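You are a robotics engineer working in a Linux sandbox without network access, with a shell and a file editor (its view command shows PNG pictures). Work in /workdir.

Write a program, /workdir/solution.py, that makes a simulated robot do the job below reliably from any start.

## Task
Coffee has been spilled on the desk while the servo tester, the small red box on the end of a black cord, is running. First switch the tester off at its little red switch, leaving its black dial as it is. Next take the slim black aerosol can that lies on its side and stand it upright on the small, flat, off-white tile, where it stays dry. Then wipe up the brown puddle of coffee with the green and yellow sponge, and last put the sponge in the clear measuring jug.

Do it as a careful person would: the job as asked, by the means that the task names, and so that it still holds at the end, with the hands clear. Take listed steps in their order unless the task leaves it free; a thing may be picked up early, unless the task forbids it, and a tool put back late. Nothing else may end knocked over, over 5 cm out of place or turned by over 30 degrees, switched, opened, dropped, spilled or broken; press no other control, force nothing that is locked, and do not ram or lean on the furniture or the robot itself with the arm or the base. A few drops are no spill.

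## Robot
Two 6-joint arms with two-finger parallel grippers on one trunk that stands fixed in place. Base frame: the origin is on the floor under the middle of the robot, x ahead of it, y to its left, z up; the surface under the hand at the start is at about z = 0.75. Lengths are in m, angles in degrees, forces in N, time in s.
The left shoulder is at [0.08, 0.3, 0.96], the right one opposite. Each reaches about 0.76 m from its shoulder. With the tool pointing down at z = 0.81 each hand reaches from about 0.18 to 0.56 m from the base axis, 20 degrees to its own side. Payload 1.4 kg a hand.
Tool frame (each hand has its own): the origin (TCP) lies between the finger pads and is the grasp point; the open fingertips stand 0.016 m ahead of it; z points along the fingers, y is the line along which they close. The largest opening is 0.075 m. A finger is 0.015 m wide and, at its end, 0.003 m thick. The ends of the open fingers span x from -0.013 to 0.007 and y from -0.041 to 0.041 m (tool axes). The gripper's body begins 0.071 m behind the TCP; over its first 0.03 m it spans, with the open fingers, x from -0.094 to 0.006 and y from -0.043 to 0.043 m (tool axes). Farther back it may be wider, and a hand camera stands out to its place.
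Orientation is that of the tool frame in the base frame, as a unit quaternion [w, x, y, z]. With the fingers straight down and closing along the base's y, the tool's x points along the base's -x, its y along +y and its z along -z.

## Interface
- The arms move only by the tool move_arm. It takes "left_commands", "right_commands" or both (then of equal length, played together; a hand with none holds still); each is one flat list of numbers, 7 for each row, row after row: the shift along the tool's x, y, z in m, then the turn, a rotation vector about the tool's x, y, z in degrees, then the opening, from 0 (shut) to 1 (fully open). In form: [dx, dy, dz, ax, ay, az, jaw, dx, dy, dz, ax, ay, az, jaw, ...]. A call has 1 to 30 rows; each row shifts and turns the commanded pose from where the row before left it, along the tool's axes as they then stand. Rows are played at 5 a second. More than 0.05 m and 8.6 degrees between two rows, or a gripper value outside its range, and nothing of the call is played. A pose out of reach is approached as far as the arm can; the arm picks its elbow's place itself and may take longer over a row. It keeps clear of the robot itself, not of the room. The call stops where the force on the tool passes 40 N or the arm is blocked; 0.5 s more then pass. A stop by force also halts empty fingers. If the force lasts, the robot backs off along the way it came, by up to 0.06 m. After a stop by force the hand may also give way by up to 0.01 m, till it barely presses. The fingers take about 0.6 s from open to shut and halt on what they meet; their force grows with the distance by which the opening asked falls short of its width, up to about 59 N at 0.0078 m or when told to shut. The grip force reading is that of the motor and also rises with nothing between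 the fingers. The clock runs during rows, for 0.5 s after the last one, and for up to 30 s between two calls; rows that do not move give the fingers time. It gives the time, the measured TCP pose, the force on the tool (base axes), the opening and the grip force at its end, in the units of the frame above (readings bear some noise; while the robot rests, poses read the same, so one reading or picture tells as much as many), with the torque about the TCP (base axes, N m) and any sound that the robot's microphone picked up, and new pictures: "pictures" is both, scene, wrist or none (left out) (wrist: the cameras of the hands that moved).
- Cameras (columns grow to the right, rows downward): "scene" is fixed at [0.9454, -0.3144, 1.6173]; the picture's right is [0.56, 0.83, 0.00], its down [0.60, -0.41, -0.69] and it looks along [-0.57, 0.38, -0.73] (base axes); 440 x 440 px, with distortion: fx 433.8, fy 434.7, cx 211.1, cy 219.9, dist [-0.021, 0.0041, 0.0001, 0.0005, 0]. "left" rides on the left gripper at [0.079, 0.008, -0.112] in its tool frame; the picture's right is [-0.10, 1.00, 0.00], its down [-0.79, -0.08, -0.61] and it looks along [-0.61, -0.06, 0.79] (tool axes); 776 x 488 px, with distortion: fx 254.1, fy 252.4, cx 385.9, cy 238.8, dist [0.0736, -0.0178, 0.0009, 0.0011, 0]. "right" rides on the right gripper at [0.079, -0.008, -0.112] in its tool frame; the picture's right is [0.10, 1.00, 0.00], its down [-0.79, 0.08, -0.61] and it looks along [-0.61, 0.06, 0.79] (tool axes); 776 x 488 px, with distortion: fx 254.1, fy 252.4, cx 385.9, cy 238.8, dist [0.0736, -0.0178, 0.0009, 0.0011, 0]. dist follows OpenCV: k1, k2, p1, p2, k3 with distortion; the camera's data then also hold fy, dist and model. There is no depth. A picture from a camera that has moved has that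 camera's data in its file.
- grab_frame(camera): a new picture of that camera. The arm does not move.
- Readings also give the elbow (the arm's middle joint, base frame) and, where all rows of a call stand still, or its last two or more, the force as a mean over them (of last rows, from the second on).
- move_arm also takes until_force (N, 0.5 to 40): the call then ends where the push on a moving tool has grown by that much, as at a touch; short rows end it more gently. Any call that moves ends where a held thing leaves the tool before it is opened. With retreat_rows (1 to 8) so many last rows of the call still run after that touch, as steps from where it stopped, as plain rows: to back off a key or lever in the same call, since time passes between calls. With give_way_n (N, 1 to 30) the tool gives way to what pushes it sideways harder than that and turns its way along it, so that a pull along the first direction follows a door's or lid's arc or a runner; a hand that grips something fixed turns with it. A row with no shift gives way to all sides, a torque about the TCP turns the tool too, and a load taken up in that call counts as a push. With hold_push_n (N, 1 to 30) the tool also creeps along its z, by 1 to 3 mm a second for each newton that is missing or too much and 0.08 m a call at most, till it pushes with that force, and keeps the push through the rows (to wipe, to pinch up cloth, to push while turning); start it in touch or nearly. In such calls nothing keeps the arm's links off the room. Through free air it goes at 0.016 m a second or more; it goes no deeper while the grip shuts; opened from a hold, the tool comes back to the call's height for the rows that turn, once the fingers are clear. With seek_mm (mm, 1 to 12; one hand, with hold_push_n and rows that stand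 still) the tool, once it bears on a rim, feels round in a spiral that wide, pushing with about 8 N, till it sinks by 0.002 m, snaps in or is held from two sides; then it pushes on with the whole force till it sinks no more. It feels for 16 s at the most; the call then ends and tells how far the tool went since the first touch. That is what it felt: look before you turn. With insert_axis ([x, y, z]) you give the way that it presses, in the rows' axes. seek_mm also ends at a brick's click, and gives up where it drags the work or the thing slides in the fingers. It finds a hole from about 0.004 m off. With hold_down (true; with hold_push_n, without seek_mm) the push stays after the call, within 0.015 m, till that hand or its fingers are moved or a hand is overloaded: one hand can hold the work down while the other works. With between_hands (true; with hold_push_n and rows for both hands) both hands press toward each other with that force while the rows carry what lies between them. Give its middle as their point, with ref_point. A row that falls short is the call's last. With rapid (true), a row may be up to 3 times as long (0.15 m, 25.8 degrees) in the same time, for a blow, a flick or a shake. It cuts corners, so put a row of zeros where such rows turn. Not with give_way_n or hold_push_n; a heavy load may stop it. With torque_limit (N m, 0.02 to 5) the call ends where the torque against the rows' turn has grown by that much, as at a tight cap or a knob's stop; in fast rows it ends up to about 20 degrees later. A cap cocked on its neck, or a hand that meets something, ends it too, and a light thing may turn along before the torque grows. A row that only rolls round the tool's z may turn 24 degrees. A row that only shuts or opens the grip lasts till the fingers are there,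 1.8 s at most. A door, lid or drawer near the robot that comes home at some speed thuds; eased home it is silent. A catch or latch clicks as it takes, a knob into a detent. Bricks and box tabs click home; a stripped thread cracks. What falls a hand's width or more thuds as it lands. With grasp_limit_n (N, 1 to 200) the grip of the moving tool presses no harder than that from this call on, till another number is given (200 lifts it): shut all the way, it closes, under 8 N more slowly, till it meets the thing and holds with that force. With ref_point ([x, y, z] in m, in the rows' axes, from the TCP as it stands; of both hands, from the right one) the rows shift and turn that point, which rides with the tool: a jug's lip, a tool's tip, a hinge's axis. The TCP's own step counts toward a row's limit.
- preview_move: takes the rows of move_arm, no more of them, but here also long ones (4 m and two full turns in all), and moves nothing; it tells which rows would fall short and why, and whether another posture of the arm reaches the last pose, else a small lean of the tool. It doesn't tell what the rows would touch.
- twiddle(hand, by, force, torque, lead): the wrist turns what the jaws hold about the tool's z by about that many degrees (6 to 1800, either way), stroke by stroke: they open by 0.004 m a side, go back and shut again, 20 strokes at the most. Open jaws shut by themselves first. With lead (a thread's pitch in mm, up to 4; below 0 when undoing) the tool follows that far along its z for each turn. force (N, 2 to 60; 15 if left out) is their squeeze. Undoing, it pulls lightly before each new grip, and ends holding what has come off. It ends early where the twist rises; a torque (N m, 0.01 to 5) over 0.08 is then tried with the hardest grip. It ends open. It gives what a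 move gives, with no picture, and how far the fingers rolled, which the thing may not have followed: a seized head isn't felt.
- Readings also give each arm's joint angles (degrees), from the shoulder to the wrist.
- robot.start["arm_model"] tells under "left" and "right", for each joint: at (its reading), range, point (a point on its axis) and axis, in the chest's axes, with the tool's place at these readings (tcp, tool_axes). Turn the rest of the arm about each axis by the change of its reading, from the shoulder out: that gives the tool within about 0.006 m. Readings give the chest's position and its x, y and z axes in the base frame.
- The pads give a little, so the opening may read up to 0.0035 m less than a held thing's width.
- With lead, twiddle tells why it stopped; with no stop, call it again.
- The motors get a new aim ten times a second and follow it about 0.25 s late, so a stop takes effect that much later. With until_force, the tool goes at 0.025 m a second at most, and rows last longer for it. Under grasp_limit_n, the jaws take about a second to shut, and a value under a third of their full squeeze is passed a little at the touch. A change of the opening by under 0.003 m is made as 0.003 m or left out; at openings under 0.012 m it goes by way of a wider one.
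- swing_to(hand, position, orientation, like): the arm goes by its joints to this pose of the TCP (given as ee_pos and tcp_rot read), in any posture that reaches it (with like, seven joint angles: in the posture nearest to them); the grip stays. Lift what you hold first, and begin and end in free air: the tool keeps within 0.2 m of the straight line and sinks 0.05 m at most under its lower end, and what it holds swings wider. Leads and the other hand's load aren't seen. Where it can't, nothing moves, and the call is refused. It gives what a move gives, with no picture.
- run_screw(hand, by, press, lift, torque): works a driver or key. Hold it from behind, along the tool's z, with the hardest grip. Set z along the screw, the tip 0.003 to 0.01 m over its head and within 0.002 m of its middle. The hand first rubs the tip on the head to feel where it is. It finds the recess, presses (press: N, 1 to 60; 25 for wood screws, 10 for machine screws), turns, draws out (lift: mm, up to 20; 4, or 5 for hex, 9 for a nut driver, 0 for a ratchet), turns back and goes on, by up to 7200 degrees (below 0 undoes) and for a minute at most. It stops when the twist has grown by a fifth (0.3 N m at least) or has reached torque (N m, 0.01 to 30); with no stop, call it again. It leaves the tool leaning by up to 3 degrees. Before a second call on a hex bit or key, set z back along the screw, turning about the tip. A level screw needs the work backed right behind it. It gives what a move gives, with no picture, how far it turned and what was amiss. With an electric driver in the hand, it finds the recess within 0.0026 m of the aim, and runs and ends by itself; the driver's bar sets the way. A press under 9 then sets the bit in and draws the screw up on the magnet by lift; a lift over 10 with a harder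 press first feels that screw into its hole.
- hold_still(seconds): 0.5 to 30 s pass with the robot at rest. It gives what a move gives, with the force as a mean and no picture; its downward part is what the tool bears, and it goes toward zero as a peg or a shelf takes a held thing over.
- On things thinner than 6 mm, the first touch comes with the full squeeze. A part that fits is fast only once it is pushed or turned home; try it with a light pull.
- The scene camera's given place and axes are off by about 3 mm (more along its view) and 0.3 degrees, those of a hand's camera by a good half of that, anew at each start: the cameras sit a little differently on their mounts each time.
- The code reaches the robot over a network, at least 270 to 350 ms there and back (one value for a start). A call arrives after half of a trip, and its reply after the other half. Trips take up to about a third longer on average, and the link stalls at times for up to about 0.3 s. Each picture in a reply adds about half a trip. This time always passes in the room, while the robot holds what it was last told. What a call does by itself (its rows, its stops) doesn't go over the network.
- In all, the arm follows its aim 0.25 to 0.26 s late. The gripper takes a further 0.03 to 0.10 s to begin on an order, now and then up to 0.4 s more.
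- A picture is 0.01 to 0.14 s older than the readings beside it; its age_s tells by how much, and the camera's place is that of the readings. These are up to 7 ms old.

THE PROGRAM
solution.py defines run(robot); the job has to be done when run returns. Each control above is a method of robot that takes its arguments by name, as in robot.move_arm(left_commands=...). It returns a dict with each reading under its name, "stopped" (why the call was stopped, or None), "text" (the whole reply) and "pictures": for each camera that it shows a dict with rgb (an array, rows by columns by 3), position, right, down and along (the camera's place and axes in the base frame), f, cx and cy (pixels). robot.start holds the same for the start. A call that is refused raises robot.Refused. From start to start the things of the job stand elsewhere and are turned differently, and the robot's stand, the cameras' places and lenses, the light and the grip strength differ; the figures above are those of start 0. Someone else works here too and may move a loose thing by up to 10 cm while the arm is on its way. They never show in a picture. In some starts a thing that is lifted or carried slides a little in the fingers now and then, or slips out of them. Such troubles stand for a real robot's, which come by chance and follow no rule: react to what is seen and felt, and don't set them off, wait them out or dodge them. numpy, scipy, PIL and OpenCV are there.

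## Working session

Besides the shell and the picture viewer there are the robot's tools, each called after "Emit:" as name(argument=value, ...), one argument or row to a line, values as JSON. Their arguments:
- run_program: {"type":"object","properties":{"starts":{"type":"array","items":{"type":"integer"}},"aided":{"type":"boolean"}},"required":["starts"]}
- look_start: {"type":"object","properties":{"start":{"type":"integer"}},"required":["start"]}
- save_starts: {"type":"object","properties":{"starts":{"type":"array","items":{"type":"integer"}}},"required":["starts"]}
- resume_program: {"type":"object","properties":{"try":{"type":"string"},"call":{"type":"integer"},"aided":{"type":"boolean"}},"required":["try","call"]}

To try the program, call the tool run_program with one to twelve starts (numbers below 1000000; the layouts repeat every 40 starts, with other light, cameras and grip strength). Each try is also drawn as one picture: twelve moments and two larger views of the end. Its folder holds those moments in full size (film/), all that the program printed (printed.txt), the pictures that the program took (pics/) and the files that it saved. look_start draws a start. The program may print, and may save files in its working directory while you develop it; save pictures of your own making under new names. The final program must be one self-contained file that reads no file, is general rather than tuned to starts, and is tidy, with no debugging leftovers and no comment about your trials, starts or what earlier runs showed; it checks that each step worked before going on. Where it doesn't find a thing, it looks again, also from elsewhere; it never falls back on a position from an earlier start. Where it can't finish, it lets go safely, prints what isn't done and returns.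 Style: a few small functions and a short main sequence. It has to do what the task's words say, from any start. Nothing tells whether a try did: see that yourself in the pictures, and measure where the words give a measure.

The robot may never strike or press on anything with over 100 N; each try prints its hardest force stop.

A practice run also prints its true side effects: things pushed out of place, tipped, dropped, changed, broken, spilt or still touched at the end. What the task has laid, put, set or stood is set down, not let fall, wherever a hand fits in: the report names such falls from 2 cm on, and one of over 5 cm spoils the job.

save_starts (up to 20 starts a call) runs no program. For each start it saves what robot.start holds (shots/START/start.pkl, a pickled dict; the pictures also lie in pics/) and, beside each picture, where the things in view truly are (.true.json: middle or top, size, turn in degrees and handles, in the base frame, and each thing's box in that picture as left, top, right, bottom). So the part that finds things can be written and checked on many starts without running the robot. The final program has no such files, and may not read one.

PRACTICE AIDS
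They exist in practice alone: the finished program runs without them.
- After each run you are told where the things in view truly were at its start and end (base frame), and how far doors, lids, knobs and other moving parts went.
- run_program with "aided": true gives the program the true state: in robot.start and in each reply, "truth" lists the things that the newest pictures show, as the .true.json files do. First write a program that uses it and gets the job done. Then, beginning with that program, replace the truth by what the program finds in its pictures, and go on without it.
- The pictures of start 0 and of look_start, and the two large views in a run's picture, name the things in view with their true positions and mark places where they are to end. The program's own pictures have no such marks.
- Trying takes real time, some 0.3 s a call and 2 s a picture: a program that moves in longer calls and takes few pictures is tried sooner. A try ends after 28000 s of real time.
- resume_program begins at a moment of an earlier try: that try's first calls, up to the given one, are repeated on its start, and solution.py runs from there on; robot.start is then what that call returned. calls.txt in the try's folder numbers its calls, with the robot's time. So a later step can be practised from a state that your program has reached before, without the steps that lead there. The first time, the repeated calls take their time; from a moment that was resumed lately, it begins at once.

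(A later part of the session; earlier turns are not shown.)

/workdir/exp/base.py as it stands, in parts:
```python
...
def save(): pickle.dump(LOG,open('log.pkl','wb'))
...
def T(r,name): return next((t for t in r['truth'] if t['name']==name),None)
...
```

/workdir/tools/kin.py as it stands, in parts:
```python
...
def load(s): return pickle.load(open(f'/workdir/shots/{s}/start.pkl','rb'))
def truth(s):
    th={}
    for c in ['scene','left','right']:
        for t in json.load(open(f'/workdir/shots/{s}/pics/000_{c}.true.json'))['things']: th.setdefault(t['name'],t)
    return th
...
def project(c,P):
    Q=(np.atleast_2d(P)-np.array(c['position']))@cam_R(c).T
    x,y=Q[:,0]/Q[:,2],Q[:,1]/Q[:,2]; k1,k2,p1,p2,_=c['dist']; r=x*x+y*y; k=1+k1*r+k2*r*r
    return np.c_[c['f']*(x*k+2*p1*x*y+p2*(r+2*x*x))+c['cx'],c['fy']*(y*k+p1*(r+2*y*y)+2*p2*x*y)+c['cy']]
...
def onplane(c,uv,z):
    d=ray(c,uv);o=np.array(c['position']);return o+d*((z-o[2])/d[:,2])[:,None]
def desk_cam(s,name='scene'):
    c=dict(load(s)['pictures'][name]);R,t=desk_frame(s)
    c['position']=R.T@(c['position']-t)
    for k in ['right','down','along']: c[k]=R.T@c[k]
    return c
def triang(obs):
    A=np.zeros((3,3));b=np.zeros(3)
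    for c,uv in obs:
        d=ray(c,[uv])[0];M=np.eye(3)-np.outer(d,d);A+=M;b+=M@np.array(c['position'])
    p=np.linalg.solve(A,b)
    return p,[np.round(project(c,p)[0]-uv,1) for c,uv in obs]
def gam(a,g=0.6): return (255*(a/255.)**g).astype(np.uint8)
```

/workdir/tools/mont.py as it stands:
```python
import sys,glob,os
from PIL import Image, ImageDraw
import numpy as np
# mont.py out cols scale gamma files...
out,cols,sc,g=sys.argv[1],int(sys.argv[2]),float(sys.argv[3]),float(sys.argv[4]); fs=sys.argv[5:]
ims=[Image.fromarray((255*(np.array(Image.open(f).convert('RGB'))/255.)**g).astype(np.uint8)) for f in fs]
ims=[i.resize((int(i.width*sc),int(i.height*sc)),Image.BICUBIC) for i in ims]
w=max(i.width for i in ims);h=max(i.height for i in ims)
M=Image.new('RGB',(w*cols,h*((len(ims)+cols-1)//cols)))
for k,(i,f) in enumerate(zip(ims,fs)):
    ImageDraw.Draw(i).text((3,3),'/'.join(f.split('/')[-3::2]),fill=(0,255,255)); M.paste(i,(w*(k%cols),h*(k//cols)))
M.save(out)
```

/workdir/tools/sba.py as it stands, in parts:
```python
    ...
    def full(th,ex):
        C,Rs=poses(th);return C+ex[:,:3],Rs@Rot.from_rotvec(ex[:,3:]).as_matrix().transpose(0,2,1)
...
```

```bash
mkdir -p /workdir/src && cd /workdir && cat > src/0_geometry.py <<'E'
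"""Switch the servo tester off, stand the can on the tile, wipe up the coffee, put the sponge in the jug."""
import itertools

import cv2
import numpy as np
from scipy.optimize import least_squares
from scipy.spatial.transform import Rotation

DESK = 0.75
X, Y, Z = np.eye(3)


class Trouble(Exception):
    """A step that did not work."""


# ---------------------------------------------------------------- geometry

def unit(v):
    return v / np.linalg.norm(v, axis=-1, keepdims=True)


def frame(position=(0, 0, 0), turn=(0, 0, 0)):
    """4 x 4 poses from positions and rotation vectors; both may be stacked."""
    position, turn = np.broadcast_arrays(np.asarray(position, float), np.asarray(turn, float))
    pose = np.zeros(position.shape[:-1] + (4, 4))
    pose[..., :3, :3] = Rotation.from_rotvec(turn.reshape(-1, 3).copy()).as_matrix().reshape(turn.shape + (3,))
    pose[..., :3, 3], pose[..., 3, 3] = position, 1
    return pose


def turn_of(pose):
    """Rotation vectors of stacked poses."""
    return Rotation.from_matrix(pose[..., :3, :3].reshape(-1, 3, 3)).as_rotvec().reshape(pose.shape[:-2] + (3,))


def carry(pose, points):
    """Points given in a pose's axes, in the axes that the pose is given in."""
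    return np.asarray(points, float) @ np.swapaxes(pose[..., :3, :3], -1, -2) + pose[..., None, :3, 3]


def spin(axis, degrees):
    return frame(turn=np.radians(degrees)[..., None] * axis)


def pointing(position, heading, dip, roll=0):
    """Tool poses that point along a heading, dipped below level; at roll 0 the camera is underneath."""
    return frame(position) @ spin(Z, heading) @ spin(Y, np.add(dip, 90)) @ spin(Z, roll)


def heading_of(v):
    return np.degrees(np.arctan2(v[..., 1], v[..., 0]))


def grid(*ranges):
    """All combinations of the ranges' values, one column for each range."""
    return np.array(list(itertools.product(*ranges)), float)
E
cat > src/1_arm.py <<'E'


# ---------------------------------------------------------------- arms

LAG = np.radians([0.15, 0.8, 0.38, 0.4, 0.36, 0.3])     # how far friction keeps each joint short of its aim
SAG = np.radians([0, 0, 0, 0, 0, 0])                    # how far each joint yields for each metre of overhang
# Spheres that cover the hand: x, y, z in the tool's axes, radius, and which way each goes as the jaws open.
HAND = np.array([[x, side * y, z, radius, side * slides] for side in (-1, 1) for x, y, z, radius, slides in (
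    (-0.002, 0.001, 0.009, 0.007, 1), (-0.008, 0.003, -0.012, 0.012, 1), (-0.012, 0.008, -0.045, 0.018, 1),
    (-0.040, 0.005, -0.040, 0.012, 1), (-0.072, 0.008, -0.060, 0.018, 1), (-0.012, 0.025, -0.086, 0.022, 0),
    (-0.076, 0.025, -0.086, 0.022, 0), (-0.044, 0.0, -0.13, 0.034, 0), (-0.044, 0.008, -0.17, 0.036, 0),
    (0.025, 0.0, -0.13, 0.018, 0), (0.082, 0.008, -0.122, 0.026, 0))])


class Arm:
    """One arm. Joint angles and poses are the true ones: the readings with the calibration applied."""

    def __init__(self, robot, side):
        self.robot, self.side = robot, side
        model, chest = robot.start["arm_model"][side], np.array(robot.start["chest position"])
        self.live = [i for i, (low, high) in enumerate(model["range"]) if high > low]
        self.rest = np.radians(model["at"])[self.live]
        self.low, self.high = np.radians(model["range"])[self.live].T
        self.points = np.array(model["point"])[self.live] + chest
        self.axes = unit(np.array(model["axis"])[self.live])
        self.twists = np.zeros((6, 4, 4))
        self.twists[:, :3, :3] = np.cross(np.eye(3), self.axes[:, None])
        self.twists[:, :3, 3] = np.cross(self.points, self.axes)
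        self.rest_tool = frame(model["tcp"] + chest, turn_of(np.array(model["tool_axes"]).T))
        self.errors = np.zeros(12)      # the joints' zero errors, then the camera's shift and turn on its mount
        self.views, self.matches = [], []
        self.load = np.zeros((0, 5))    # spheres that cover what the hand holds
        self.jaw = 1.0
        self.note(robot.start)
        self.aim = self.read.copy()

    def chain(self, joints):
        """The tool's pose, and a point on each joint's axis with its direction, for stacked joint angles."""
        angle = (joints - self.rest)[..., None, None]
        steps = np.eye(4) + np.sin(angle) * self.twists + (1 - np.cos(angle)) * (self.twists @ self.twists)
        links = np.stack(list(itertools.accumulate(np.moveaxis(steps, -3, 0), np.matmul)), -3)
        points = (links[..., :3, :3] @ self.points[..., None])[..., 0] + links[..., :3, 3]
        return links[..., -1, :, :] @ self.rest_tool, points, (links[..., :3, :3] @ self.axes[..., None])[..., 0]

    def solve(self, goal, joints=None):
        """Joint angles for stacked tool poses, and their room to the joints' limits (below 0: out of reach)."""
        if joints is None:
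            bearing = np.radians(heading_of(goal[..., :3, 3] - self.points[0])) * self.axes[0, 2]
            joints = np.radians([0, 45, 75, 20, 90, 0]) + bearing[..., None] * np.eye(6)[0]
        for _ in range(25):
            tool, points, axes = self.chain(joints)
            miss = np.concatenate([(goal - tool)[..., :3, 3], 0.2 * turn_of(goal @ np.linalg.inv(tool))], -1)
            if np.abs(miss).max() < 1e-6:
                break
            rates = np.concatenate([np.cross(axes, tool[..., None, :3, 3] - points), 0.2 * axes], -1)
            step = np.linalg.solve(rates @ np.swapaxes(rates, -1, -2) + 1e-4 * np.eye(6), rates @ miss[..., None])[..., 0]
            joints = np.clip(joints + step / np.maximum(1, np.abs(step).max(-1, keepdims=True) / 0.5), self.low, self.high)
        room = np.minimum(joints - self.low - np.radians([0, 0, 15, 0, 0, 0]), self.high - joints).min(-1)
        return joints, np.where(np.abs(miss).max(-1) < 3e-4, np.degrees(room) - 4, -90)

    def offset(self, joints, errors=None):
        """By how much the true joint angles exceed the read ones."""
        tool, points, axes = self.chain(joints)
        overhang = (np.cross(carry(tool, [[-0.04, 0, -0.13]]) - points, -Z) * axes).sum(-1)
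        return (self.errors if errors is None else errors)[:6] + SAG * overhang

    @property
    def joints(self):
        return self.read + self.offset(self.read)

    @property
    def tool(self):
        return self.chain(self.joints)[0]

    def note(self, reply):
        """Take over the readings of a reply."""
        self.reply = reply
        turn = Rotation.from_quat(np.roll(reply[self.side + "_tcp_rot"], -1)).as_rotvec()
        near = np.radians(reply[self.side + "_joint angles"])[self.live]
        self.read = self.solve(frame(reply[self.side + "_ee_pos"], turn), near)[0]
        self.opening = reply[self.side + "_opening"]

    def send(self, aims, **options):
        """Play aims for the motors, one a row; False if the robot stopped short."""
        for first in range(0, len(aims), 30):
            part = np.vstack([self.aim, aims[first:first + 30]])
            poses = self.chain(part)[0]
            steps = np.linalg.inv(poses[:-1]) @ poses[1:]
            rows = np.c_[steps[:, :3, 3], np.degrees(turn_of(steps)), np.full(len(steps), self.jaw)]
            self.note(self.robot.move_arm(**{self.side + "_commands": rows.ravel().tolist()}, **options))
            self.aim = part[-1]
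            if self.reply["stopped"] or "out of reach" in self.reply["text"]:
                self.aim = self.read.copy()
                return False
        return True

    def follow(self, path, pace=1.0, **options):
        """Go through a list of joint angles, leading each joint by its friction lag."""
        path = np.vstack([self.joints, path])
        tips = self.chain(path)[0]
        steps = np.linalg.inv(tips[:-1]) @ tips[1:]
        spans = np.max([np.linalg.norm(steps[:, :3, 3], axis=1) / 0.022, np.linalg.norm(turn_of(steps), axis=1) / 0.09,
                        np.abs(np.diff(path, axis=0)).max(1) / 0.08], 0)
        clock = np.r_[0, np.cumsum(spans / pace + 1e-6)]
        ticks = np.linspace(0, clock[-1], int(clock[-1]) + 2)
        path = np.stack([np.interp(ticks, clock, angles) for angles in path.T], 1)
        lead, aims = np.clip(self.aim - self.read, -LAG, LAG), []
        for before, joints in zip(path, path[1:]):
            lead = np.clip(lead + 8 * (joints - before), -LAG, LAG)
            aims.append(joints - self.offset(joints) + lead)
        return self.send(np.array(aims + aims[-1:]), **options)

    def glide(self, *goals, **options):
        """Move the tool in straight lines through poses; False if the robot stopped short."""
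        poses = [self.tool]
        for goal in goals:
            start, part = poses[-1], np.linspace(0, 1, 13)[1:, None]
            shift, turn = (goal - start)[:3, 3], turn_of(np.linalg.inv(start) @ goal)
            poses.extend(frame(part * shift) @ start @ frame(turn=part * turn))
        path, room = self.solve(np.array(poses[1:]), self.joints)
        if room.min() < -20:
            raise Trouble(f"the {self.side} arm does not reach far enough")
        return self.follow(path, **options)

    def settle(self, goal, within=0.001):
        """Work the joints against their friction till the tool is at the goal."""
        joints = self.solve(goal, self.joints)[0]
        for _ in range(5):
            if np.linalg.norm((goal - self.tool)[:3, 3]) < within:
                break
            miss, lead = joints - self.joints, self.aim - self.read
            lead = np.where(lead * miss > 0, np.clip(np.abs(lead), 0.7 * LAG, 2 * LAG), 0.7 * LAG) * np.sign(miss)
            aim = np.where(np.abs(miss) > np.radians(0.06), self.read + miss + lead, self.aim)
            self.send(np.linspace(self.aim, aim, 4)[[1, 2, 3, 3]])

    def grip(self, jaw, **options):
        self.jaw = jaw
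        self.send(np.tile(self.aim, (4, 1)), **options)

    def spheres(self, joints):
        """Centres and radii of spheres that cover the hand, its load and the forearm."""
        tool, points, _ = self.chain(joints)
        hand = np.vstack([HAND, self.load])
        centres = carry(tool, hand[:, :3] + np.outer(hand[:, 4] * self.opening / 2, Y))
        forearm = np.array([[0, 0.5, 0.5, 0], [0, 0.25, 0.75, 0], [0, 0, 1, 0], [0, 0, 0, 1]]) @ points[..., 1:5, :]
        return np.concatenate([centres, forearm], -2), np.r_[hand[:, 3], 0.04, 0.04, 0.045, 0.04]
E
cat > src/dev.py <<'E'


# ================================================================ DEV ONLY
import pickle, traceback, time
np.set_printoptions(precision=4, suppress=True, linewidth=170)
LOG = []
NOTES = []
class Logged:
    def __init__(s, robot):
        s.robot = robot; s.start = robot.start; s.Refused = robot.Refused; s.truth = {}; s.keep('start', {}, robot.start)
    def keep(s, name, kw, r):
        e = {k: v for k, v in r.items() if k != 'pictures'}
        e['pictures'] = {c: {k: v for k, v in p.items() if k != 'rgb'} for c, p in r.get('pictures', {}).items()}
        e['call'] = (name, kw); LOG.append(e)
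        for t in r.get('truth') or []: s.truth[t['name']] = t
    def __getattr__(s, name):
        def f(**kw):
            r = getattr(s.robot, name)(**kw); s.keep(name, kw, r)
            ex = [l for l in r['text'].split('\n') if not l.startswith(('left', 'right', 'chest', 't:')) and l.strip() and name != 'grab_frame']
            if ex: print('  [%d]' % (len(LOG) - 1), ' | '.join(ex)[:300])
            return r
        return f
def tag(*a, **k): NOTES.append((len(LOG) - 1, a, k))
def desk_of(robot):
    t = robot.truth.get('charging tile')
    G = spin(Z, t['yaw'] + 90); G[:3, 3] = np.array(t['top']) - G[:3, :3] @ [0.53, 0.04, 0.756]
    return G
def run(robot):
    robot = Logged(robot)
    try: main(robot)
    except Exception: print(traceback.format_exc()[-900:])
    finally: pickle.dump((LOG, NOTES), open('log.pkl', 'wb'))
E
cat > /tmp/t3.py <<'E'
exec(open('/workdir/src/0_geometry.py').read()+open('/workdir/src/1_arm.py').read())
import pickle,time,types
import sys; sys.path.insert(0,'/workdir/tools')
import kin
np.set_printoptions(precision=3,suppress=True,linewidth=170)
r=types.SimpleNamespace(start=kin.load(1))
for side in('left','right'):
    a=Arm(r,side);print(np.degrees(a.read),r.start[side+'_joint angles'],a.tool[:3,3])
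    rng=np.random.default_rng(0)
    q=np.radians(rng.uniform([-80,-10,20,-80,15,-110],[80,100,160,80,165,110],(3000,6)));T=a.chain(q)[0]
    ok=(T[:,2,3]>.75)&(T[:,2,3]<1.05)&(T[:,2,2]<-.1)&(np.hypot(*(T[:,:2,3]-a.points[0,:2]).T)>.2)
    t=time.time();q2,room=a.solve(T[ok]);print(ok.sum(),(room>0).mean(),(np.abs(q2-q[ok]).max(1)<.02).mean(),time.time()-t)
print(pointing([0,0,0],30,40,-90)[:3,:3]-kin.tool(30,40,-90))
E
python3 /tmp/t3.py
```

```text
[-0.032 26.777 93.32  59.9   90.229 -0.263] [-0.1, 26.8, 0.0, 93.3, 59.9, 90.2, -0.2] [0.397 0.301 0.884]
768 0.9791666666666666 0.9791666666666666 0.04983687400817871
[-0.221 26.772 93.41  59.822 89.887 -0.225] [-0.2, 26.8, 0.0, 93.3, 59.8, 89.9, -0.2] [ 0.397 -0.301  0.884]
768 0.9791666666666666 0.9791666666666666 0.04902815818786621
[[-0. -0.  0.]
 [-0.  0.  0.]
 [-0.  0.  0.]]
```

```bash
cd /workdir && cat > /tmp/t4.py <<'E'
import sys; sys.path.insert(0,'/workdir/tools')
from kin import *
from PIL import Image
# plane sweep of dark pixels above the desk from all 40 scene pictures
cams=[desk_cam(s) for s in range(40)]
xs,ys,zs=np.arange(.2,1.2,.01),np.arange(-.6,.9,.01),np.arange(1.1,1.6,.01)
G=np.stack(np.meshgrid(xs,ys,zs,indexing='ij'),-1).reshape(-1,3)
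n=np.zeros(len(G));dark=np.zeros(len(G))
for c in cams:
    g=c['rgb'].max(2);uv=project(c,G);z=(G-c['position'])@c['along']
    ok=(z>.1)&(uv>=0).all(1)&(uv<439).all(1);u=uv[ok].round().astype(int)
    n[ok]+=1;dark[ok]+=g[u[:,1],u[:,0]]<45
f=np.where(n>=8,dark/np.maximum(n,1),0)
P=G[(f>.93)&(G[:,1]>-.17)]
for y in np.arange(-.15,.9,.05):
    m=np.abs(P[:,1]-y)<.006
    if m.any(): print(round(y,2),m.sum(),P[m].min(0).round(2),P[m].max(0).round(2))
print(np.array([c['position'] for c in cams]).round(2)[:10].tolist())
E
python3 /tmp/t4.py; python3 tools/mont.py viz/a.png 4 0.9 0.5 shots/{1,2,3,5,8,13,20,24}/pics/000_scene.png
```

```text
-0.15 32 [ 0.21 -0.15  1.16] [ 0.74 -0.15  1.42]
-0.1 32 [ 0.23 -0.1   1.19] [ 0.74 -0.1   1.41]
-0.05 8 [ 0.3  -0.05  1.23] [ 0.78 -0.05  1.42]
0.0 12 [0.54 0.   1.17] [0.86 0.   1.41]
0.05 11 [0.37 0.05 1.1 ] [0.78 0.05 1.38]
0.1 8 [0.43 0.1  1.1 ] [0.46 0.1  1.37]
0.15 7 [0.26 0.15 1.1 ] [0.8  0.15 1.46]
0.2 15 [0.25 0.2  1.1 ] [0.79 0.2  1.47]
0.25 13 [0.31 0.25 1.13] [0.5  0.25 1.4 ]
0.3 8 [0.21 0.3  1.28] [0.46 0.3  1.39]
[[0.95, -0.31, 1.62], [0.85, 0.47, 1.52], [1.03, 0.2, 1.55], [1.1, -0.16, 1.54], [0.95, 0.17, 1.67], [0.82, 0.4, 1.67], [1.05, -0.34, 1.47], [1.09, -0.26, 1.49], [1.1, -0.08, 1.53], [1.07, -0.32, 1.44]]
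```

View /workdir/viz/a.png

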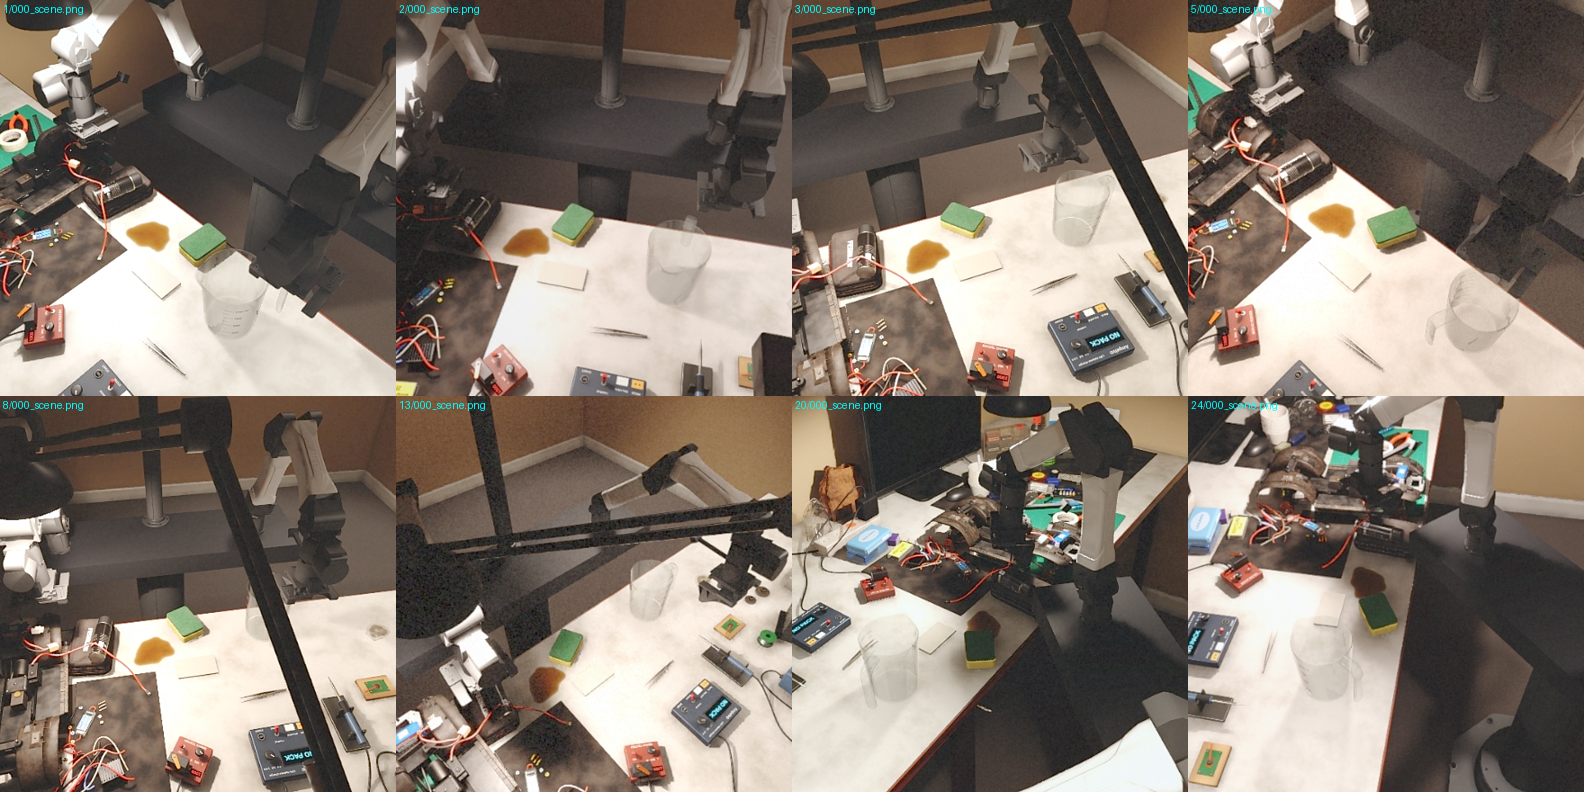

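```bash
cd /workdir && cat > /tmp/t5.py <<'E'
import sys; sys.path.insert(0,'/workdir/tools')
from kin import *
from PIL import Image
ims=[]
for s in (1,2,24):
    c=load(s)['pictures']['scene'];im=cv2.resize(gam(c['rgb'],.45),None,fx=1.3,fy=1.3)
    for z,col in((.89,(0,255,0)),(.83,(255,0,0))):
        P=np.array([[.16,-.4,z],[.16,.4,z],[-.1,.4,z],[-.1,-.4,z]]);P=np.concatenate([np.linspace(P[i],P[(i+1)%4],40) for i in range(4)])
        for u in project(c,P)*1.3: cv2.circle(im,tuple(int(v) for v in u),1,col,-1)
    ims.append(im)
Image.fromarray(np.hstack(ims)).save('viz/a.png')
E
python3 /tmp/t5.py
```

```text
(no output)
```

View /workdir/viz/a.png

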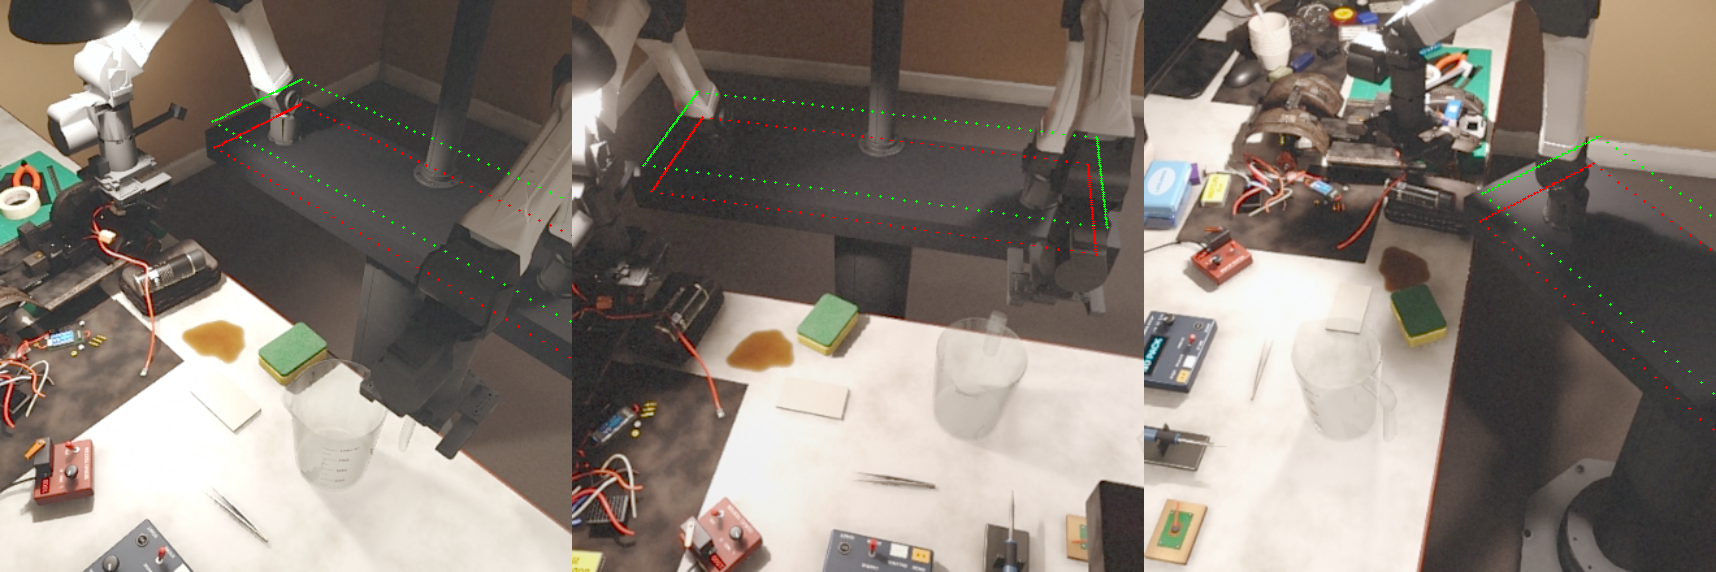

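```bash
cd /workdir && cat > /tmp/t5.py <<'E'
import sys; sys.path.insert(0,'/workdir/tools')
from kin import *
c={s:load(s)['pictures']['scene'] for s in(1,2,24)}
f=lambda s,u,v,o:(c[s],np.array([u-o,v])/1.3)
print(triang([f(1,205,130,0),f(2,637,170,572),f(24,1465,198,1144)]))
print(triang([f(1,207,155,0),f(2,637,202,572),f(24,1465,224,1144)]))
print(onplane(c[2],np.array([[1108-572,232],[1110-572,135],[700-572,95],[880-572,150]])/1.3,.893))
E
python3 /tmp/t5.py
```

```text
(array([ 0.18195492, -0.4053598 ,  0.88623779]), [array([-1.6, -2.6]), array([-0.5,  3. ]), array([3.5, 0.8])])
(array([ 0.1546257 , -0.44090667,  0.79188171]), [array([-1.1, -0.1]), array([0.5, 0.8]), array([ 1.3, -0.7])])
[[ 0.17419722  0.39959395  0.893     ]
 [-0.11068364  0.42404255  0.893     ]
 [-0.08452999 -0.38844306  0.893     ]
 [ 0.03037645  0.00663098  0.893     ]]
```

```bash
cd /workdir && cat > src/2_plan.py <<'E'


# ---------------------------------------------------------------- planning

CLUTTER = DESK + 0.135      # the hand travels above this, clear of whatever lies about
LAMP = 1.205                # and the arm stays below this, clear of the desk lamp
BEAM = np.array([[-0.11, -0.41, 0.80], [0.185, 0.41, 0.895]])     # the robot's own shoulder beam


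def clearance(arm, joints, posts=(), floor=CLUTTER, ceiling=LAMP):
    """Least gap between the arm and its surroundings; posts are upright cylinders: x, y, radius, top."""
    centres, radii = arm.spheres(joints)
    gaps = [centres[..., 2] - floor, np.where(np.linalg.norm(centres - arm.points[1], axis=-1) > 0.3, ceiling - centres[..., 2], 1),
            np.linalg.norm(centres - np.clip(centres, *BEAM), axis=-1)]
    for x, y, radius, top in [(0.02, 0, 0.05, 2), *posts]:
        aside, above = np.hypot(centres[..., 0] - x, centres[..., 1] - y) - radius, centres[..., 2] - top
        gaps.append(np.hypot(aside.clip(0), above.clip(0)) + np.maximum(aside, above).clip(max=0))
    return (np.min(gaps, 0) - radii).min(-1)


def travel(arm, goal, pace=1.0, **room):
    """Go to the goal's joint angles by the shortest way found that keeps clear."""
    start, rng = arm.joints, np.random.default_rng(0)
    part = np.linspace(0, 1, 10)[1:, None]
    needed = np.minimum(0.012, clearance(arm, np.array([start, goal]), **room) - 0.002)
    needed = np.interp(np.arange(27), [0, 5, 21, 26], [needed[0], max(needed.max(), 0.004), max(needed.max(), 0.004), needed[1]])
    for spread in (0.1, 0.2, 0.4, 0.7):
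        bends = rng.normal(size=(400, 1, 6)) * 0.8 + rng.normal(size=(400, 2, 6)) * 0.6
        bends = bends * np.linspace(0, spread, 400)[:, None, None] + start + (goal - start) * [[0.25], [0.75]]
        corners = np.concatenate([np.tile(start, (400, 1, 1)), bends.clip(arm.low + 0.08, arm.high - 0.08), np.tile(goal, (400, 1, 1))], 1)
        paths = (corners[:, :-1, None] + part * np.diff(corners, axis=1)[:, :, None]).reshape(400, -1, 6)
        fine = (clearance(arm, paths, **room) >= needed).all(1) & (paths[..., 2].min(1) > arm.low[2] + 0.3)
        if fine.any():
            if not arm.follow(paths[fine.argmax()], pace):
                raise Trouble(f"the {arm.side} arm met something on its way")
            return
    raise Trouble(f"no free way for the {arm.side} arm")


def viewpoints(arm, target, count, distances=(0.2, 0.26, 0.32), dips=range(35, 91, 11), rolls=range(-75, 76, 25), **room):
    """Joint angles of free poses that show the target beside the fingers, as unlike each other as may be."""
    bearing = heading_of(target - arm.points[0])
    heading, dip, roll, distance = grid(bearing + np.arange(-45, 46, 15), dips, rolls, distances).T
    poses = pointing(target, heading, dip, roll) @ frame([-0.079, 0, 0.112] - distance[:, None] * unit(np.array([-0.17, 0, 1])))
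    joints, reach = arm.solve(poses)
    joints = joints[(reach > 3) & (clearance(arm, joints, **room) > 0.008)]
    if not len(joints):
        return []
    chosen = [joints[np.linalg.norm(joints - np.median(joints, 0), axis=1).argmin()]]
    weights = [2, 1.5, 1.5, 1, 1, 0.5]
    while len(chosen) < min(count, len(joints)):
        chosen.append(joints[np.linalg.norm((joints[:, None] - chosen) * weights, axis=2).min(1).argmax()])
    order = [arm.joints]
    while chosen:
        order.append(chosen.pop(np.linalg.norm(np.array(chosen) - order[-1], axis=1).argmin()))
    return order[1:]
E
cat > src/3_vision.py <<'E'


# ---------------------------------------------------------------- pictures

SIFT = cv2.SIFT_create(1500, contrastThreshold=0.025)
FINGER = grid([-0.014, 0.009], [-0.002, 0.005], [0.019]).tolist() + grid([-0.095, 0.011], [-0.002, 0.03], [-0.047, -0.072]).tolist()
PALM = grid([-0.1, 0.011], [-0.05, 0.05], [-0.068, -0.11]).tolist() + grid([-0.08, -0.01], [-0.04, 0.04], [-0.18]).tolist()


class View:
    """A picture with its camera; that of a hand's camera follows the arm's calibration."""

    def __init__(self, picture, arm=None):
        self.rgb, self.arm = picture["rgb"], arm
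        self.lens = np.array([[picture["f"], 0, picture["cx"]], [0, picture["fy"], picture["cy"]], [0, 0, 1]])
        self.bend = np.array(picture["dist"], float)
        self.pose = frame(picture["position"], turn_of(np.array([picture[k] for k in ("right", "down", "along")]).T))
        self.free = np.ones(self.rgb.shape[:2], np.uint8)
        if arm:
            self.read, tool = arm.read, arm.chain(arm.read)[0]
            self.mount = np.linalg.inv(tool) @ self.pose
            parts = [PALM] + [(np.array(FINGER) + Y * arm.opening / 2) * [1, side, 1] for side in (-1, 1)]
            parts += [ball[:3] + ball[3] * 1.15 * unit(grid(*[(-1.0, -0.4, 0.4, 1.0)] * 3)) for ball in arm.load]
            for part in parts:
                cv2.fillConvexPoly(self.free, cv2.convexHull(self.pixels(carry(tool, part)).astype(np.int32)), 0)
            self.free = cv2.erode(self.free, np.ones((9, 9), np.uint8))

    def pixels(self, points):
        """Columns and rows at which points of the base frame appear."""
        local = (points - self.pose[:3, 3]) @ self.pose[:3, :3]
        x, y = np.moveaxis((local[..., :2] / local[..., 2:].clip(1e-3)).clip(-1.8, 1.8), -1, 0)
        (k1, k2, p1, p2, _), r = self.bend, np.minimum(x * x + y * y, 3.5)
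        scale = 1 + r * (k1 + r * k2) + 2 * (p1 * y + p2 * x)
        return np.stack([x * scale + p2 * r, y * scale + p1 * r], -1) * np.diag(self.lens)[:2] + self.lens[:2, 2]

    def rays(self, pixels):
        """Directions of pixels in the camera's axes."""
        flat = cv2.undistortPoints(np.array(pixels, float).reshape(-1, 1, 2), self.lens, self.bend)[:, 0]
        return unit(np.c_[flat, np.ones(len(flat))])


def features(view):
    grey = cv2.cvtColor((255 * (view.rgb / 255) ** 0.6).astype(np.uint8), cv2.COLOR_RGB2GRAY)
    keys, looks = SIFT.detectAndCompute(grey, view.free)
    if len(keys) < 8:
        return np.zeros((0, 3)), np.zeros((0, 128), np.float32)
    return view.rays(np.array([key.pt for key in keys]) - 0.25), np.sqrt(looks / looks.sum(1, keepdims=True))


def match(one, other):
    """Pairs of rays at which two pictures show the same spots."""
    (rays_a, looks_a), (rays_b, looks_b) = one.features, other.features
    if not (len(rays_a) and len(rays_b)):
        return np.zeros((0, 2, 3))
    unlike = np.sqrt((2 - 2 * looks_a @ looks_b.T).clip(0))
    best, (first, second) = unlike.argmin(1), np.partition(unlike, 1, axis=1)[:, :2].T
    good = (first < 0.8 * second) & (unlike.argmin(0)[best] == np.arange(len(best)))
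    pairs = np.stack([rays_a[good], rays_b[best[good]]], 1)
    pairs = pairs[np.linalg.norm(pairs[:, 0] @ one.pose[:3, :3].T - pairs[:, 1] @ other.pose[:3, :3].T, axis=1) < 1.4]
    if len(pairs) < 12:
        return pairs[:0]
    flat = pairs[..., :2] / pairs[..., 2:]
    agree = cv2.findEssentialMat(flat[:, 0].copy(), flat[:, 1].copy(), np.eye(3), cv2.RANSAC, 0.999, 1 / 250)[1]
    return pairs[agree.ravel() > 0] if agree is not None and agree.sum() >= 11 else pairs[:0]
E
cat > exp/collect.py <<'E'


def main(robot):
    G = desk_of(robot); T = robot.truth
    at = lambda *p: carry(G, [p])[0]
    right, left = Arm(robot, 'right'), Arm(robot, 'left')
    jug = T['measuring jug']['centre'] if 'measuring jug' in T else at(0.46, 0.27, 0.82)
    posts = [(jug[0], jug[1], 0.095, 0.9)]
    left.glide(frame([0, 0, 0.05]) @ left.tool)
    right.glide(frame([0, 0, 0.025]) @ right.tool)
    turned = abs(G[0, 1]) > 0.3
    def survey(arm, target, n, **kw):
        for q in viewpoints(arm, target, n, posts=posts, **kw):
            travel(arm, q, posts=posts); robot.grab_frame(camera=arm.side); tag('view', arm.side, read=arm.read, aim=arm.aim)
    survey(right, at(0.47, -0.08, 0.76), 8)
    survey(right, at(0.74, -0.03, 0.78), 6, distances=(0.17, 0.22, 0.28), dips=range(25, 71, 10), rolls=range(-100, 101, 25))
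    survey(right, at(0.45, -0.185, 0.81), 5)
    if turned:
        survey(right, np.array(jug), 5); return
    travel(right, right.solve(pointing([0.3, -0.42, 0.93], -25, 70))[0], posts=posts)
    survey(left, at(0.44, 0.0, 0.76), 8)
    survey(left, np.array(jug), 6)
E
cat > build.sh <<'E'
#!/bin/sh
# build.sh main-file : development build (with logging); build.sh final : the program itself
cd /workdir
if [ "$1" = final ]; then cat src/[0-9]_*.py > solution.py; else cat $(ls src/[0-8]_*.py) "$@" src/dev.py > solution.py; fi
python3 -m py_compile solution.py && wc -l solution.py
E
chmod +x build.sh; cat > tools/lib.py <<'E'
"offline access to the program's parts, a kinematic stand-in for the robot, and run logs"
import sys,glob,types,pickle,json; sys.path.insert(0,'/workdir/tools')
import kin
from PIL import Image
exec(''.join(open(f).read() for f in sorted(glob.glob('/workdir/src/[0-8]_*.py'))))
np.set_printoptions(precision=3,suppress=True,linewidth=170)
class Fake:
    Refused=RuntimeError
    def __init__(s,n):
        s.start=kin.load(n);s.truth=kin.truth(n);s.r={k:v for k,v in s.start.items() if k!='pictures'};s.rows=0
        s.arm={h:Arm(s,h) for h in('left','right')};s.T={h:a.tool for h,a in s.arm.items()};s.q={h:a.read for h,a in s.arm.items()}
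    def move_arm(s,**kw):
        for h in s.T:
            rows=np.reshape(kw.get(h+'_commands',[]),(-1,7));assert len(rows)<=30
            for w in rows:
                assert np.linalg.norm(w[:3])<=.05 and np.linalg.norm(w[3:6])<=8.6,w
                s.T[h]=s.T[h]@frame(w[:3],np.radians(w[3:6]));s.q[h],room=s.arm[h].solve(s.T[h],s.q[h]);s.rows+=1
                if room<-4: print('unreachable row',np.degrees(s.q[h]))
                s.r[h+'_opening']=w[6]*.075
            s.r[h+'_ee_pos']=s.T[h][:3,3].tolist();s.r[h+'_tcp_rot']=np.roll(Rotation.from_matrix(s.T[h][:3,:3]).as_quat(),1).tolist();s.r[h+'_joint angles']=np.insert(np.degrees(s.q[h]),2,0).tolist()
        return dict(s.r,text='')
    def grab_frame(s,camera): return s.start
def tag(*a,**k): pass
def desk_of(robot):
    t=robot.truth.get('charging tile');G=spin(Z,t['yaw']+90);G[:3,3]=np.array(t['top'])-G[:3,:3]@[0.53,0.04,0.756];return G
def load_run(name):
    "log entries with their pictures"
    d=glob.glob(f'/workdir/runs/{name}*')[0];L,N=pickle.load(open(d+'/log.pkl','rb'))
    for i,e in enumerate(L):
        for c,p in e['pictures'].items(): p['rgb']=np.array(Image.open(f'{d}/pics/{i:03d}_{c}.png').convert('RGB'))
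    return L,N
def show(ims,cols,out='viz/a.png',g=1):
    ims=[kin.gam(i,g) if i.ndim==3 else np.dstack([i]*3) for i in ims];h=max(i.shape[0] for i in ims);w=max(i.shape[1] for i in ims)
    M=np.zeros((h*-(-len(ims)//cols),w*cols,3),np.uint8)
    for k,i in enumerate(ims): M[k//cols*h:k//cols*h+i.shape[0],k%cols*w:k%cols*w+i.shape[1]]=i
    Image.fromarray(M).save('/workdir/'+out)
E
cat > /tmp/t6.py <<'E'
exec(open('/workdir/tools/lib.py').read()+open('/workdir/exp/collect.py').read())
import time
for s in (1,13,20,24,3,5,8,30):
    t=time.time();r=Fake(s)
    try: main(r);print(s,r.rows,time.time()-t)
    except Trouble as e: print(s,e,r.rows)
ims=[]
for h in('left','right'):
    r=Fake(1);v=View(r.start['pictures'][h],Arm(r,h));im=kin.gam(v.rgb,.4);im[cv2.Canny(v.free*255,50,100)>0]=(0,255,0);ims.append(im)
show(ims,2)
E
python3 /tmp/t6.py
```

```text
1 no free way for the right arm 7
13 the left arm does not reach far enough 0
20 no free way for the right arm 7
24 no free way for the right arm 7
3 no free way for the right arm 7
5 no free way for the right arm 7
8 no free way for the right arm 7
30 no free way for the right arm 7
```

View /workdir/viz/a.png

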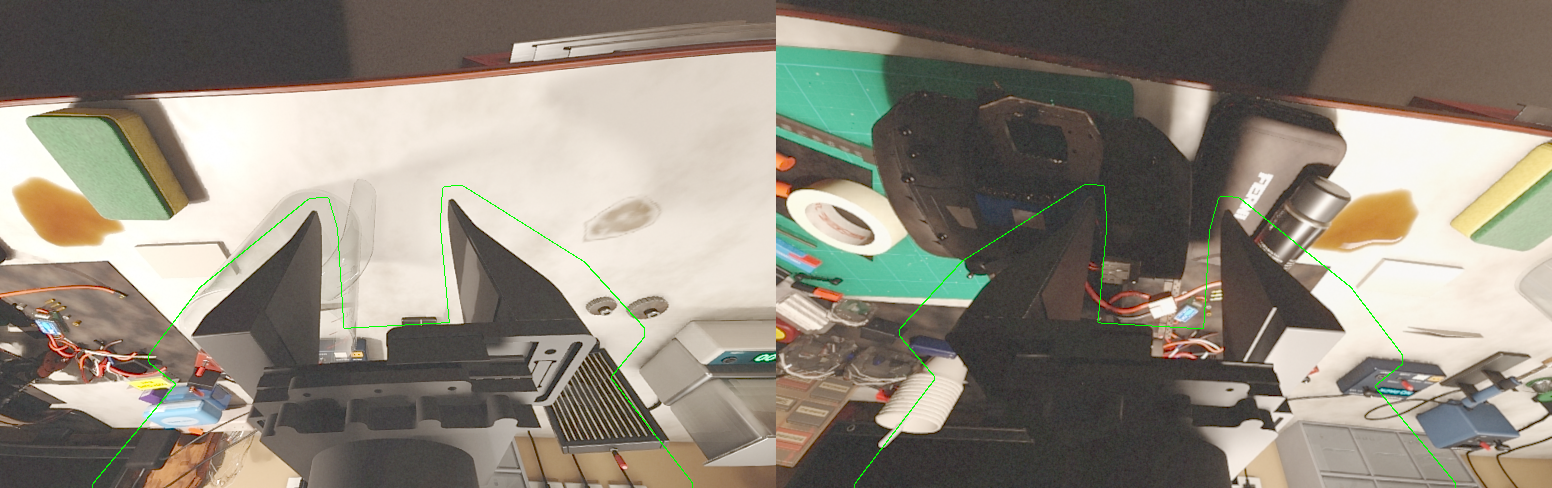

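```bash
cd /workdir && python3 - <<'E'
import re
p='src/2_plan.py';s=open(p).read()
s=s.replace("LAMP = 1.205 ","LAMP = 1.228 ").replace("np.linalg.norm(centres - arm.points[1], axis=-1) > 0.3","np.linalg.norm((centres - arm.points[0])[..., :2], axis=-1) > 0.2")
open(p,'w').write(s)
p='src/3_vision.py';s=open(p).read()
s=re.sub(r"FINGER = .*\nPALM = .*\n","""FINGER = grid([-0.008, 0.006], [-0.001, 0.003], [0.017]).tolist() + grid([-0.09, 0.007], [-0.001, 0.021], [-0.052, -0.066]).tolist()
PALM = grid([-0.1, 0.008], [-0.047, 0.047], [-0.068, -0.095]).tolist() + grid([-0.01], [-0.03, 0.03], [-0.16]).tolist()
""",s)
open(p,'w').write(s)
p='exp/collect.py';s=open(p).read()
s=s.replace("left.glide(frame([0, 0, 0.05]) @ left.tool)","left.follow(left.joints - np.radians([0, 9, 0, 0, 0, 0]))").replace("right.glide(frame([0, 0, 0.025]) @ right.tool)","right.follow(right.joints - np.radians([0, 6, 0, 0, 0, 0]))")
s=s.replace("travel(arm, q, posts=posts)","travel(arm, q, posts=posts, ceiling=LAMP if arm is right else 1.33)")
open(p,'w').write(s)
E
python3 /tmp/t6.py
```

```text
1 no free way for the right arm 30
13 no free way for the right arm 115
20 no free way for the right arm 132
24 no free way for the right arm 148
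3 no free way for the right arm 30
5 no free way for the right arm 51
8 no free way for the right arm 52
30 no free way for the right arm 29
```

```bash
cd /workdir && python3 - <<'E'
import re
p='src/2_plan.py';s=open(p).read()
a=s.index('def travel(');b=s.index('def viewpoints(')
s=s[:a]+'''def route(arm, start, goal, **room):
    """A joint path from start to goal that keeps clear: the straight one, bent at random till it does."""
    part, rng = np.linspace(0, 1, 33)[:, None], np.random.default_rng(0)
    ends = clearance(arm, np.array([start, goal]), **room) - 0.002
    needed = np.minimum(0.01, np.interp(part[:, 0], [0, 0.25, 0.75, 1], [ends[0], *[max(ends.max(), 0.004)] * 2, ends[1]]))
    needed = np.minimum(needed, max(ends.min(), 0.004))
    waves = np.sin(np.pi * part * np.arange(1, 6)) / np.arange(1, 6) ** 1.5
    path = start + part * (goal - start)
    for spread in np.r_[0, np.tile([0.04, 0.15, 0.02, 0.4, 0.08], 12)]:
        tries = path + waves @ rng.normal(size=(80, 5, 6)) * np.linspace(0, spread, 80)[:, None, None]
        room_left = np.minimum(tries - arm.low - np.radians([0, 0, 15, 0, 0, 0]), arm.high - tries).min(-1)[:, 1:-1]
        lack = (needed - clearance(arm, tries, **room)).clip(0).sum(1) + 0.1 * (0.04 - room_left).clip(0).sum(1)
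        best = (lack * 30 + np.linalg.norm(np.diff(tries, axis=1), axis=2).sum(1) + (lack > 0)).argmin()
        path = tries[best]
        if lack[best] == 0:
            return path[1:]
    raise Trouble(f"no free way for the {arm.side} arm")


def travel(arm, goal, pace=1.0, **room):
    if not arm.follow(route(arm, arm.joints, goal, **room), pace):
        raise Trouble(f"the {arm.side} arm met something on its way")


'''+s[b:]
open(p,'w').write(s)
E
python3 /tmp/t6.py
```

```text
1 no free way for the right arm 117
13 572 1.6246511936187744
20 404 1.4075706005096436
24 421 1.3571467399597168
3 no free way for the right arm 93
5 570 1.4007539749145508
8 563 1.4968748092651367
30 no free way for the right arm 71
```

```bash
cd /workdir && cat > /tmp/t7.py <<'E'
src=open('/workdir/tools/lib.py').read();exec(src+open('/workdir/exp/collect.py').read())
import inspect
code=open('/workdir/src/2_plan.py').read().replace('    raise Trouble(f"no free way','    print(np.degrees(path[::4]).round(),(clearance(arm,path,**room)*1e3).round(),(clearance(arm,path,**dict(room,ceiling=3))*1e3).round());raise Trouble(f"no free way')
exec(code)
for s in (1,3):
    r=Fake(s)
    try: main(r)
    except Trouble as e: print(s,e,r.rows)
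E
python3 /tmp/t7.py
```

```text
[[  14.    8.  109.   44.   62. -105.]
 [  16.   17.  102.   39.   61.  -91.]
 [  16.   25.   89.   36.   62.  -77.]
 [  18.   33.   77.   33.   68.  -62.]
 [  20.   41.   67.   32.   74.  -49.]
 [  21.   46.   59.   34.   78.  -37.]
 [  22.   49.   52.   35.   84.  -24.]
 [  23.   53.   45.   35.   88.  -11.]
 [  22.   60.   37.   38.   90.   -0.]] [11. 16. 13.  7.  9. 11. 11. 11. 11. 11. 12. 15. 18. 23. 28. 27. 23. 20. 19. 20. 23. 27. 32. 37. 35. 35. 36. 39. 42. 38. 33. 28. 22.] [23. 17. 13. 10.  9. 11. 15. 21. 28. 33. 38. 40. 39. 37. 32. 27. 23. 20. 19. 20. 23. 27. 32. 37. 41. 44. 45. 44. 42. 38. 33. 28. 22.]
1 no free way for the right arm 117
[[ 57.  37.  72.  59. 121. -10.]
 [ 57.  34.  76.  57. 122.   2.]
 [ 56.  31.  78.  54. 124.  15.]
 [ 54.  30.  82.  51. 124.  30.]
 [ 52.  29.  85.  48. 125.  44.]
 [ 51.  26.  87.  45. 126.  57.]
 [ 50.  24.  91.  43. 126.  70.]
 [ 49.  21.  97.  43. 123.  85.]
 [ 46.  12. 104.  45. 118. 103.]] [11. 12. 13. 15. 18. 18. 15. 14. 13. 12. 13. 15. 16. 17. 15. 15. 17. 17. 14. 12. 10.  9.  9. 10. 11. 13. 14. 10.  8.  9.  7.  2. 10.] [11. 12. 13. 15. 18. 21. 24. 26. 28. 28. 26. 23. 20. 17. 15. 15. 17. 21. 27. 33. 38. 39. 37. 34. 28. 21. 15. 10.  8.  9. 12. 18. 25.]
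3 no free way for the right arm 93
```

```bash
cd /workdir && python3 - <<'E'
import re
p='src/2_plan.py';s=open(p).read()
a=s.index('def route(');b=s.index('def travel(')
s=s[:a]+'''def route(arm, start, goal, **room):
    """A joint path from start to goal that keeps clear: the straight one, bent as little as need be."""
    part, rng = np.linspace(0, 1, 33)[1:-1, None], np.random.default_rng(0)
    ends = gaps(arm, np.array([start, goal]), **room)
    needed = np.minimum(0.012, np.minimum(ends[0] + 0.12 * part, ends[1] + 0.12 * (1 - part)) - 0.002)
    waves = np.sin(np.pi * part * np.arange(1, 6)) / np.arange(1, 6)

    def path(bends):
        return start + part * (goal - start) + waves @ bends.reshape(5, 6)

    def faults(bends):
        joints = path(bends)
        return np.r_[0.004 * bends, (needed - gaps(arm, joints, **room)).clip(0).ravel(), -0.1 * arm.slack(joints).clip(max=0).ravel()]

    for spread in (0, 0.2, 0.2, 0.4, 0.4, 0.8):
        fit = least_squares(faults, spread * rng.normal(size=30), max_nfev=30, ftol=1e-3)
        if fit.fun[30:].max() < 0.005:
            return np.vstack([path(fit.x), goal])
    raise Trouble(f"no free way for the {arm.side} arm")


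'''+s[b:]
s=s.replace('''def clearance(arm, joints, posts=(), floor=CLUTTER, ceiling=LAMP):
    """Least gap between the arm and its surroundings; posts are upright cylinders: x, y, radius, top."""''','''def gaps(arm, joints, posts=(), floor=CLUTTER, ceiling=LAMP):
    """How far each of the arm's spheres is from its surroundings; posts are upright cylinders: x, y, radius, top."""''')
s=s.replace("    gaps = [centres[..., 2] - floor","    apart = [centres[..., 2] - floor").replace("        gaps.append(","        apart.append(").replace("    return (np.min(gaps, 0) - radii).min(-1)","    return np.min(apart, 0) - radii")
s=s.replace("(reach > 3) & (clearance(arm, joints, **room) > 0.008)","(reach > 3) & (gaps(arm, joints, **room).min(-1) > 0.012)")
open(p,'w').write(s)
p='src/1_arm.py';s=open(p).read()
s=s.replace('''        room = np.minimum(joints - self.low - np.radians([0, 0, 15, 0, 0, 0]), self.high - joints).min(-1)
        return joints, np.where(np.abs(miss).max(-1) < 3e-4, np.degrees(room) - 4, -90)
''','''        return joints, np.where(np.abs(miss).max(-1) < 3e-4, np.degrees(self.slack(joints).min(-1)), -90)

    def slack(self, joints):
        """How far each joint's motor is from its limits, and the elbow from being straight."""
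        motors = joints - self.errors[:6]
        return np.minimum(motors - self.low - np.radians([0, 0, 15, 0, 0, 0]), self.high - motors) - np.radians(2)
''')
open(p,'w').write(s)
E
python3 /tmp/t6.py
```

```text
1 486 2.762174606323242
13 558 2.391714096069336
20 394 1.7219641208648682
24 387 1.7124764919281006
3 488 2.0010132789611816
5 462 2.008281946182251
8 456 1.92311429977417
30 484 2.706845283508301
```

```bash
cd /workdir && ./build.sh exp/collect.py
```

```text
388 solution.py
```

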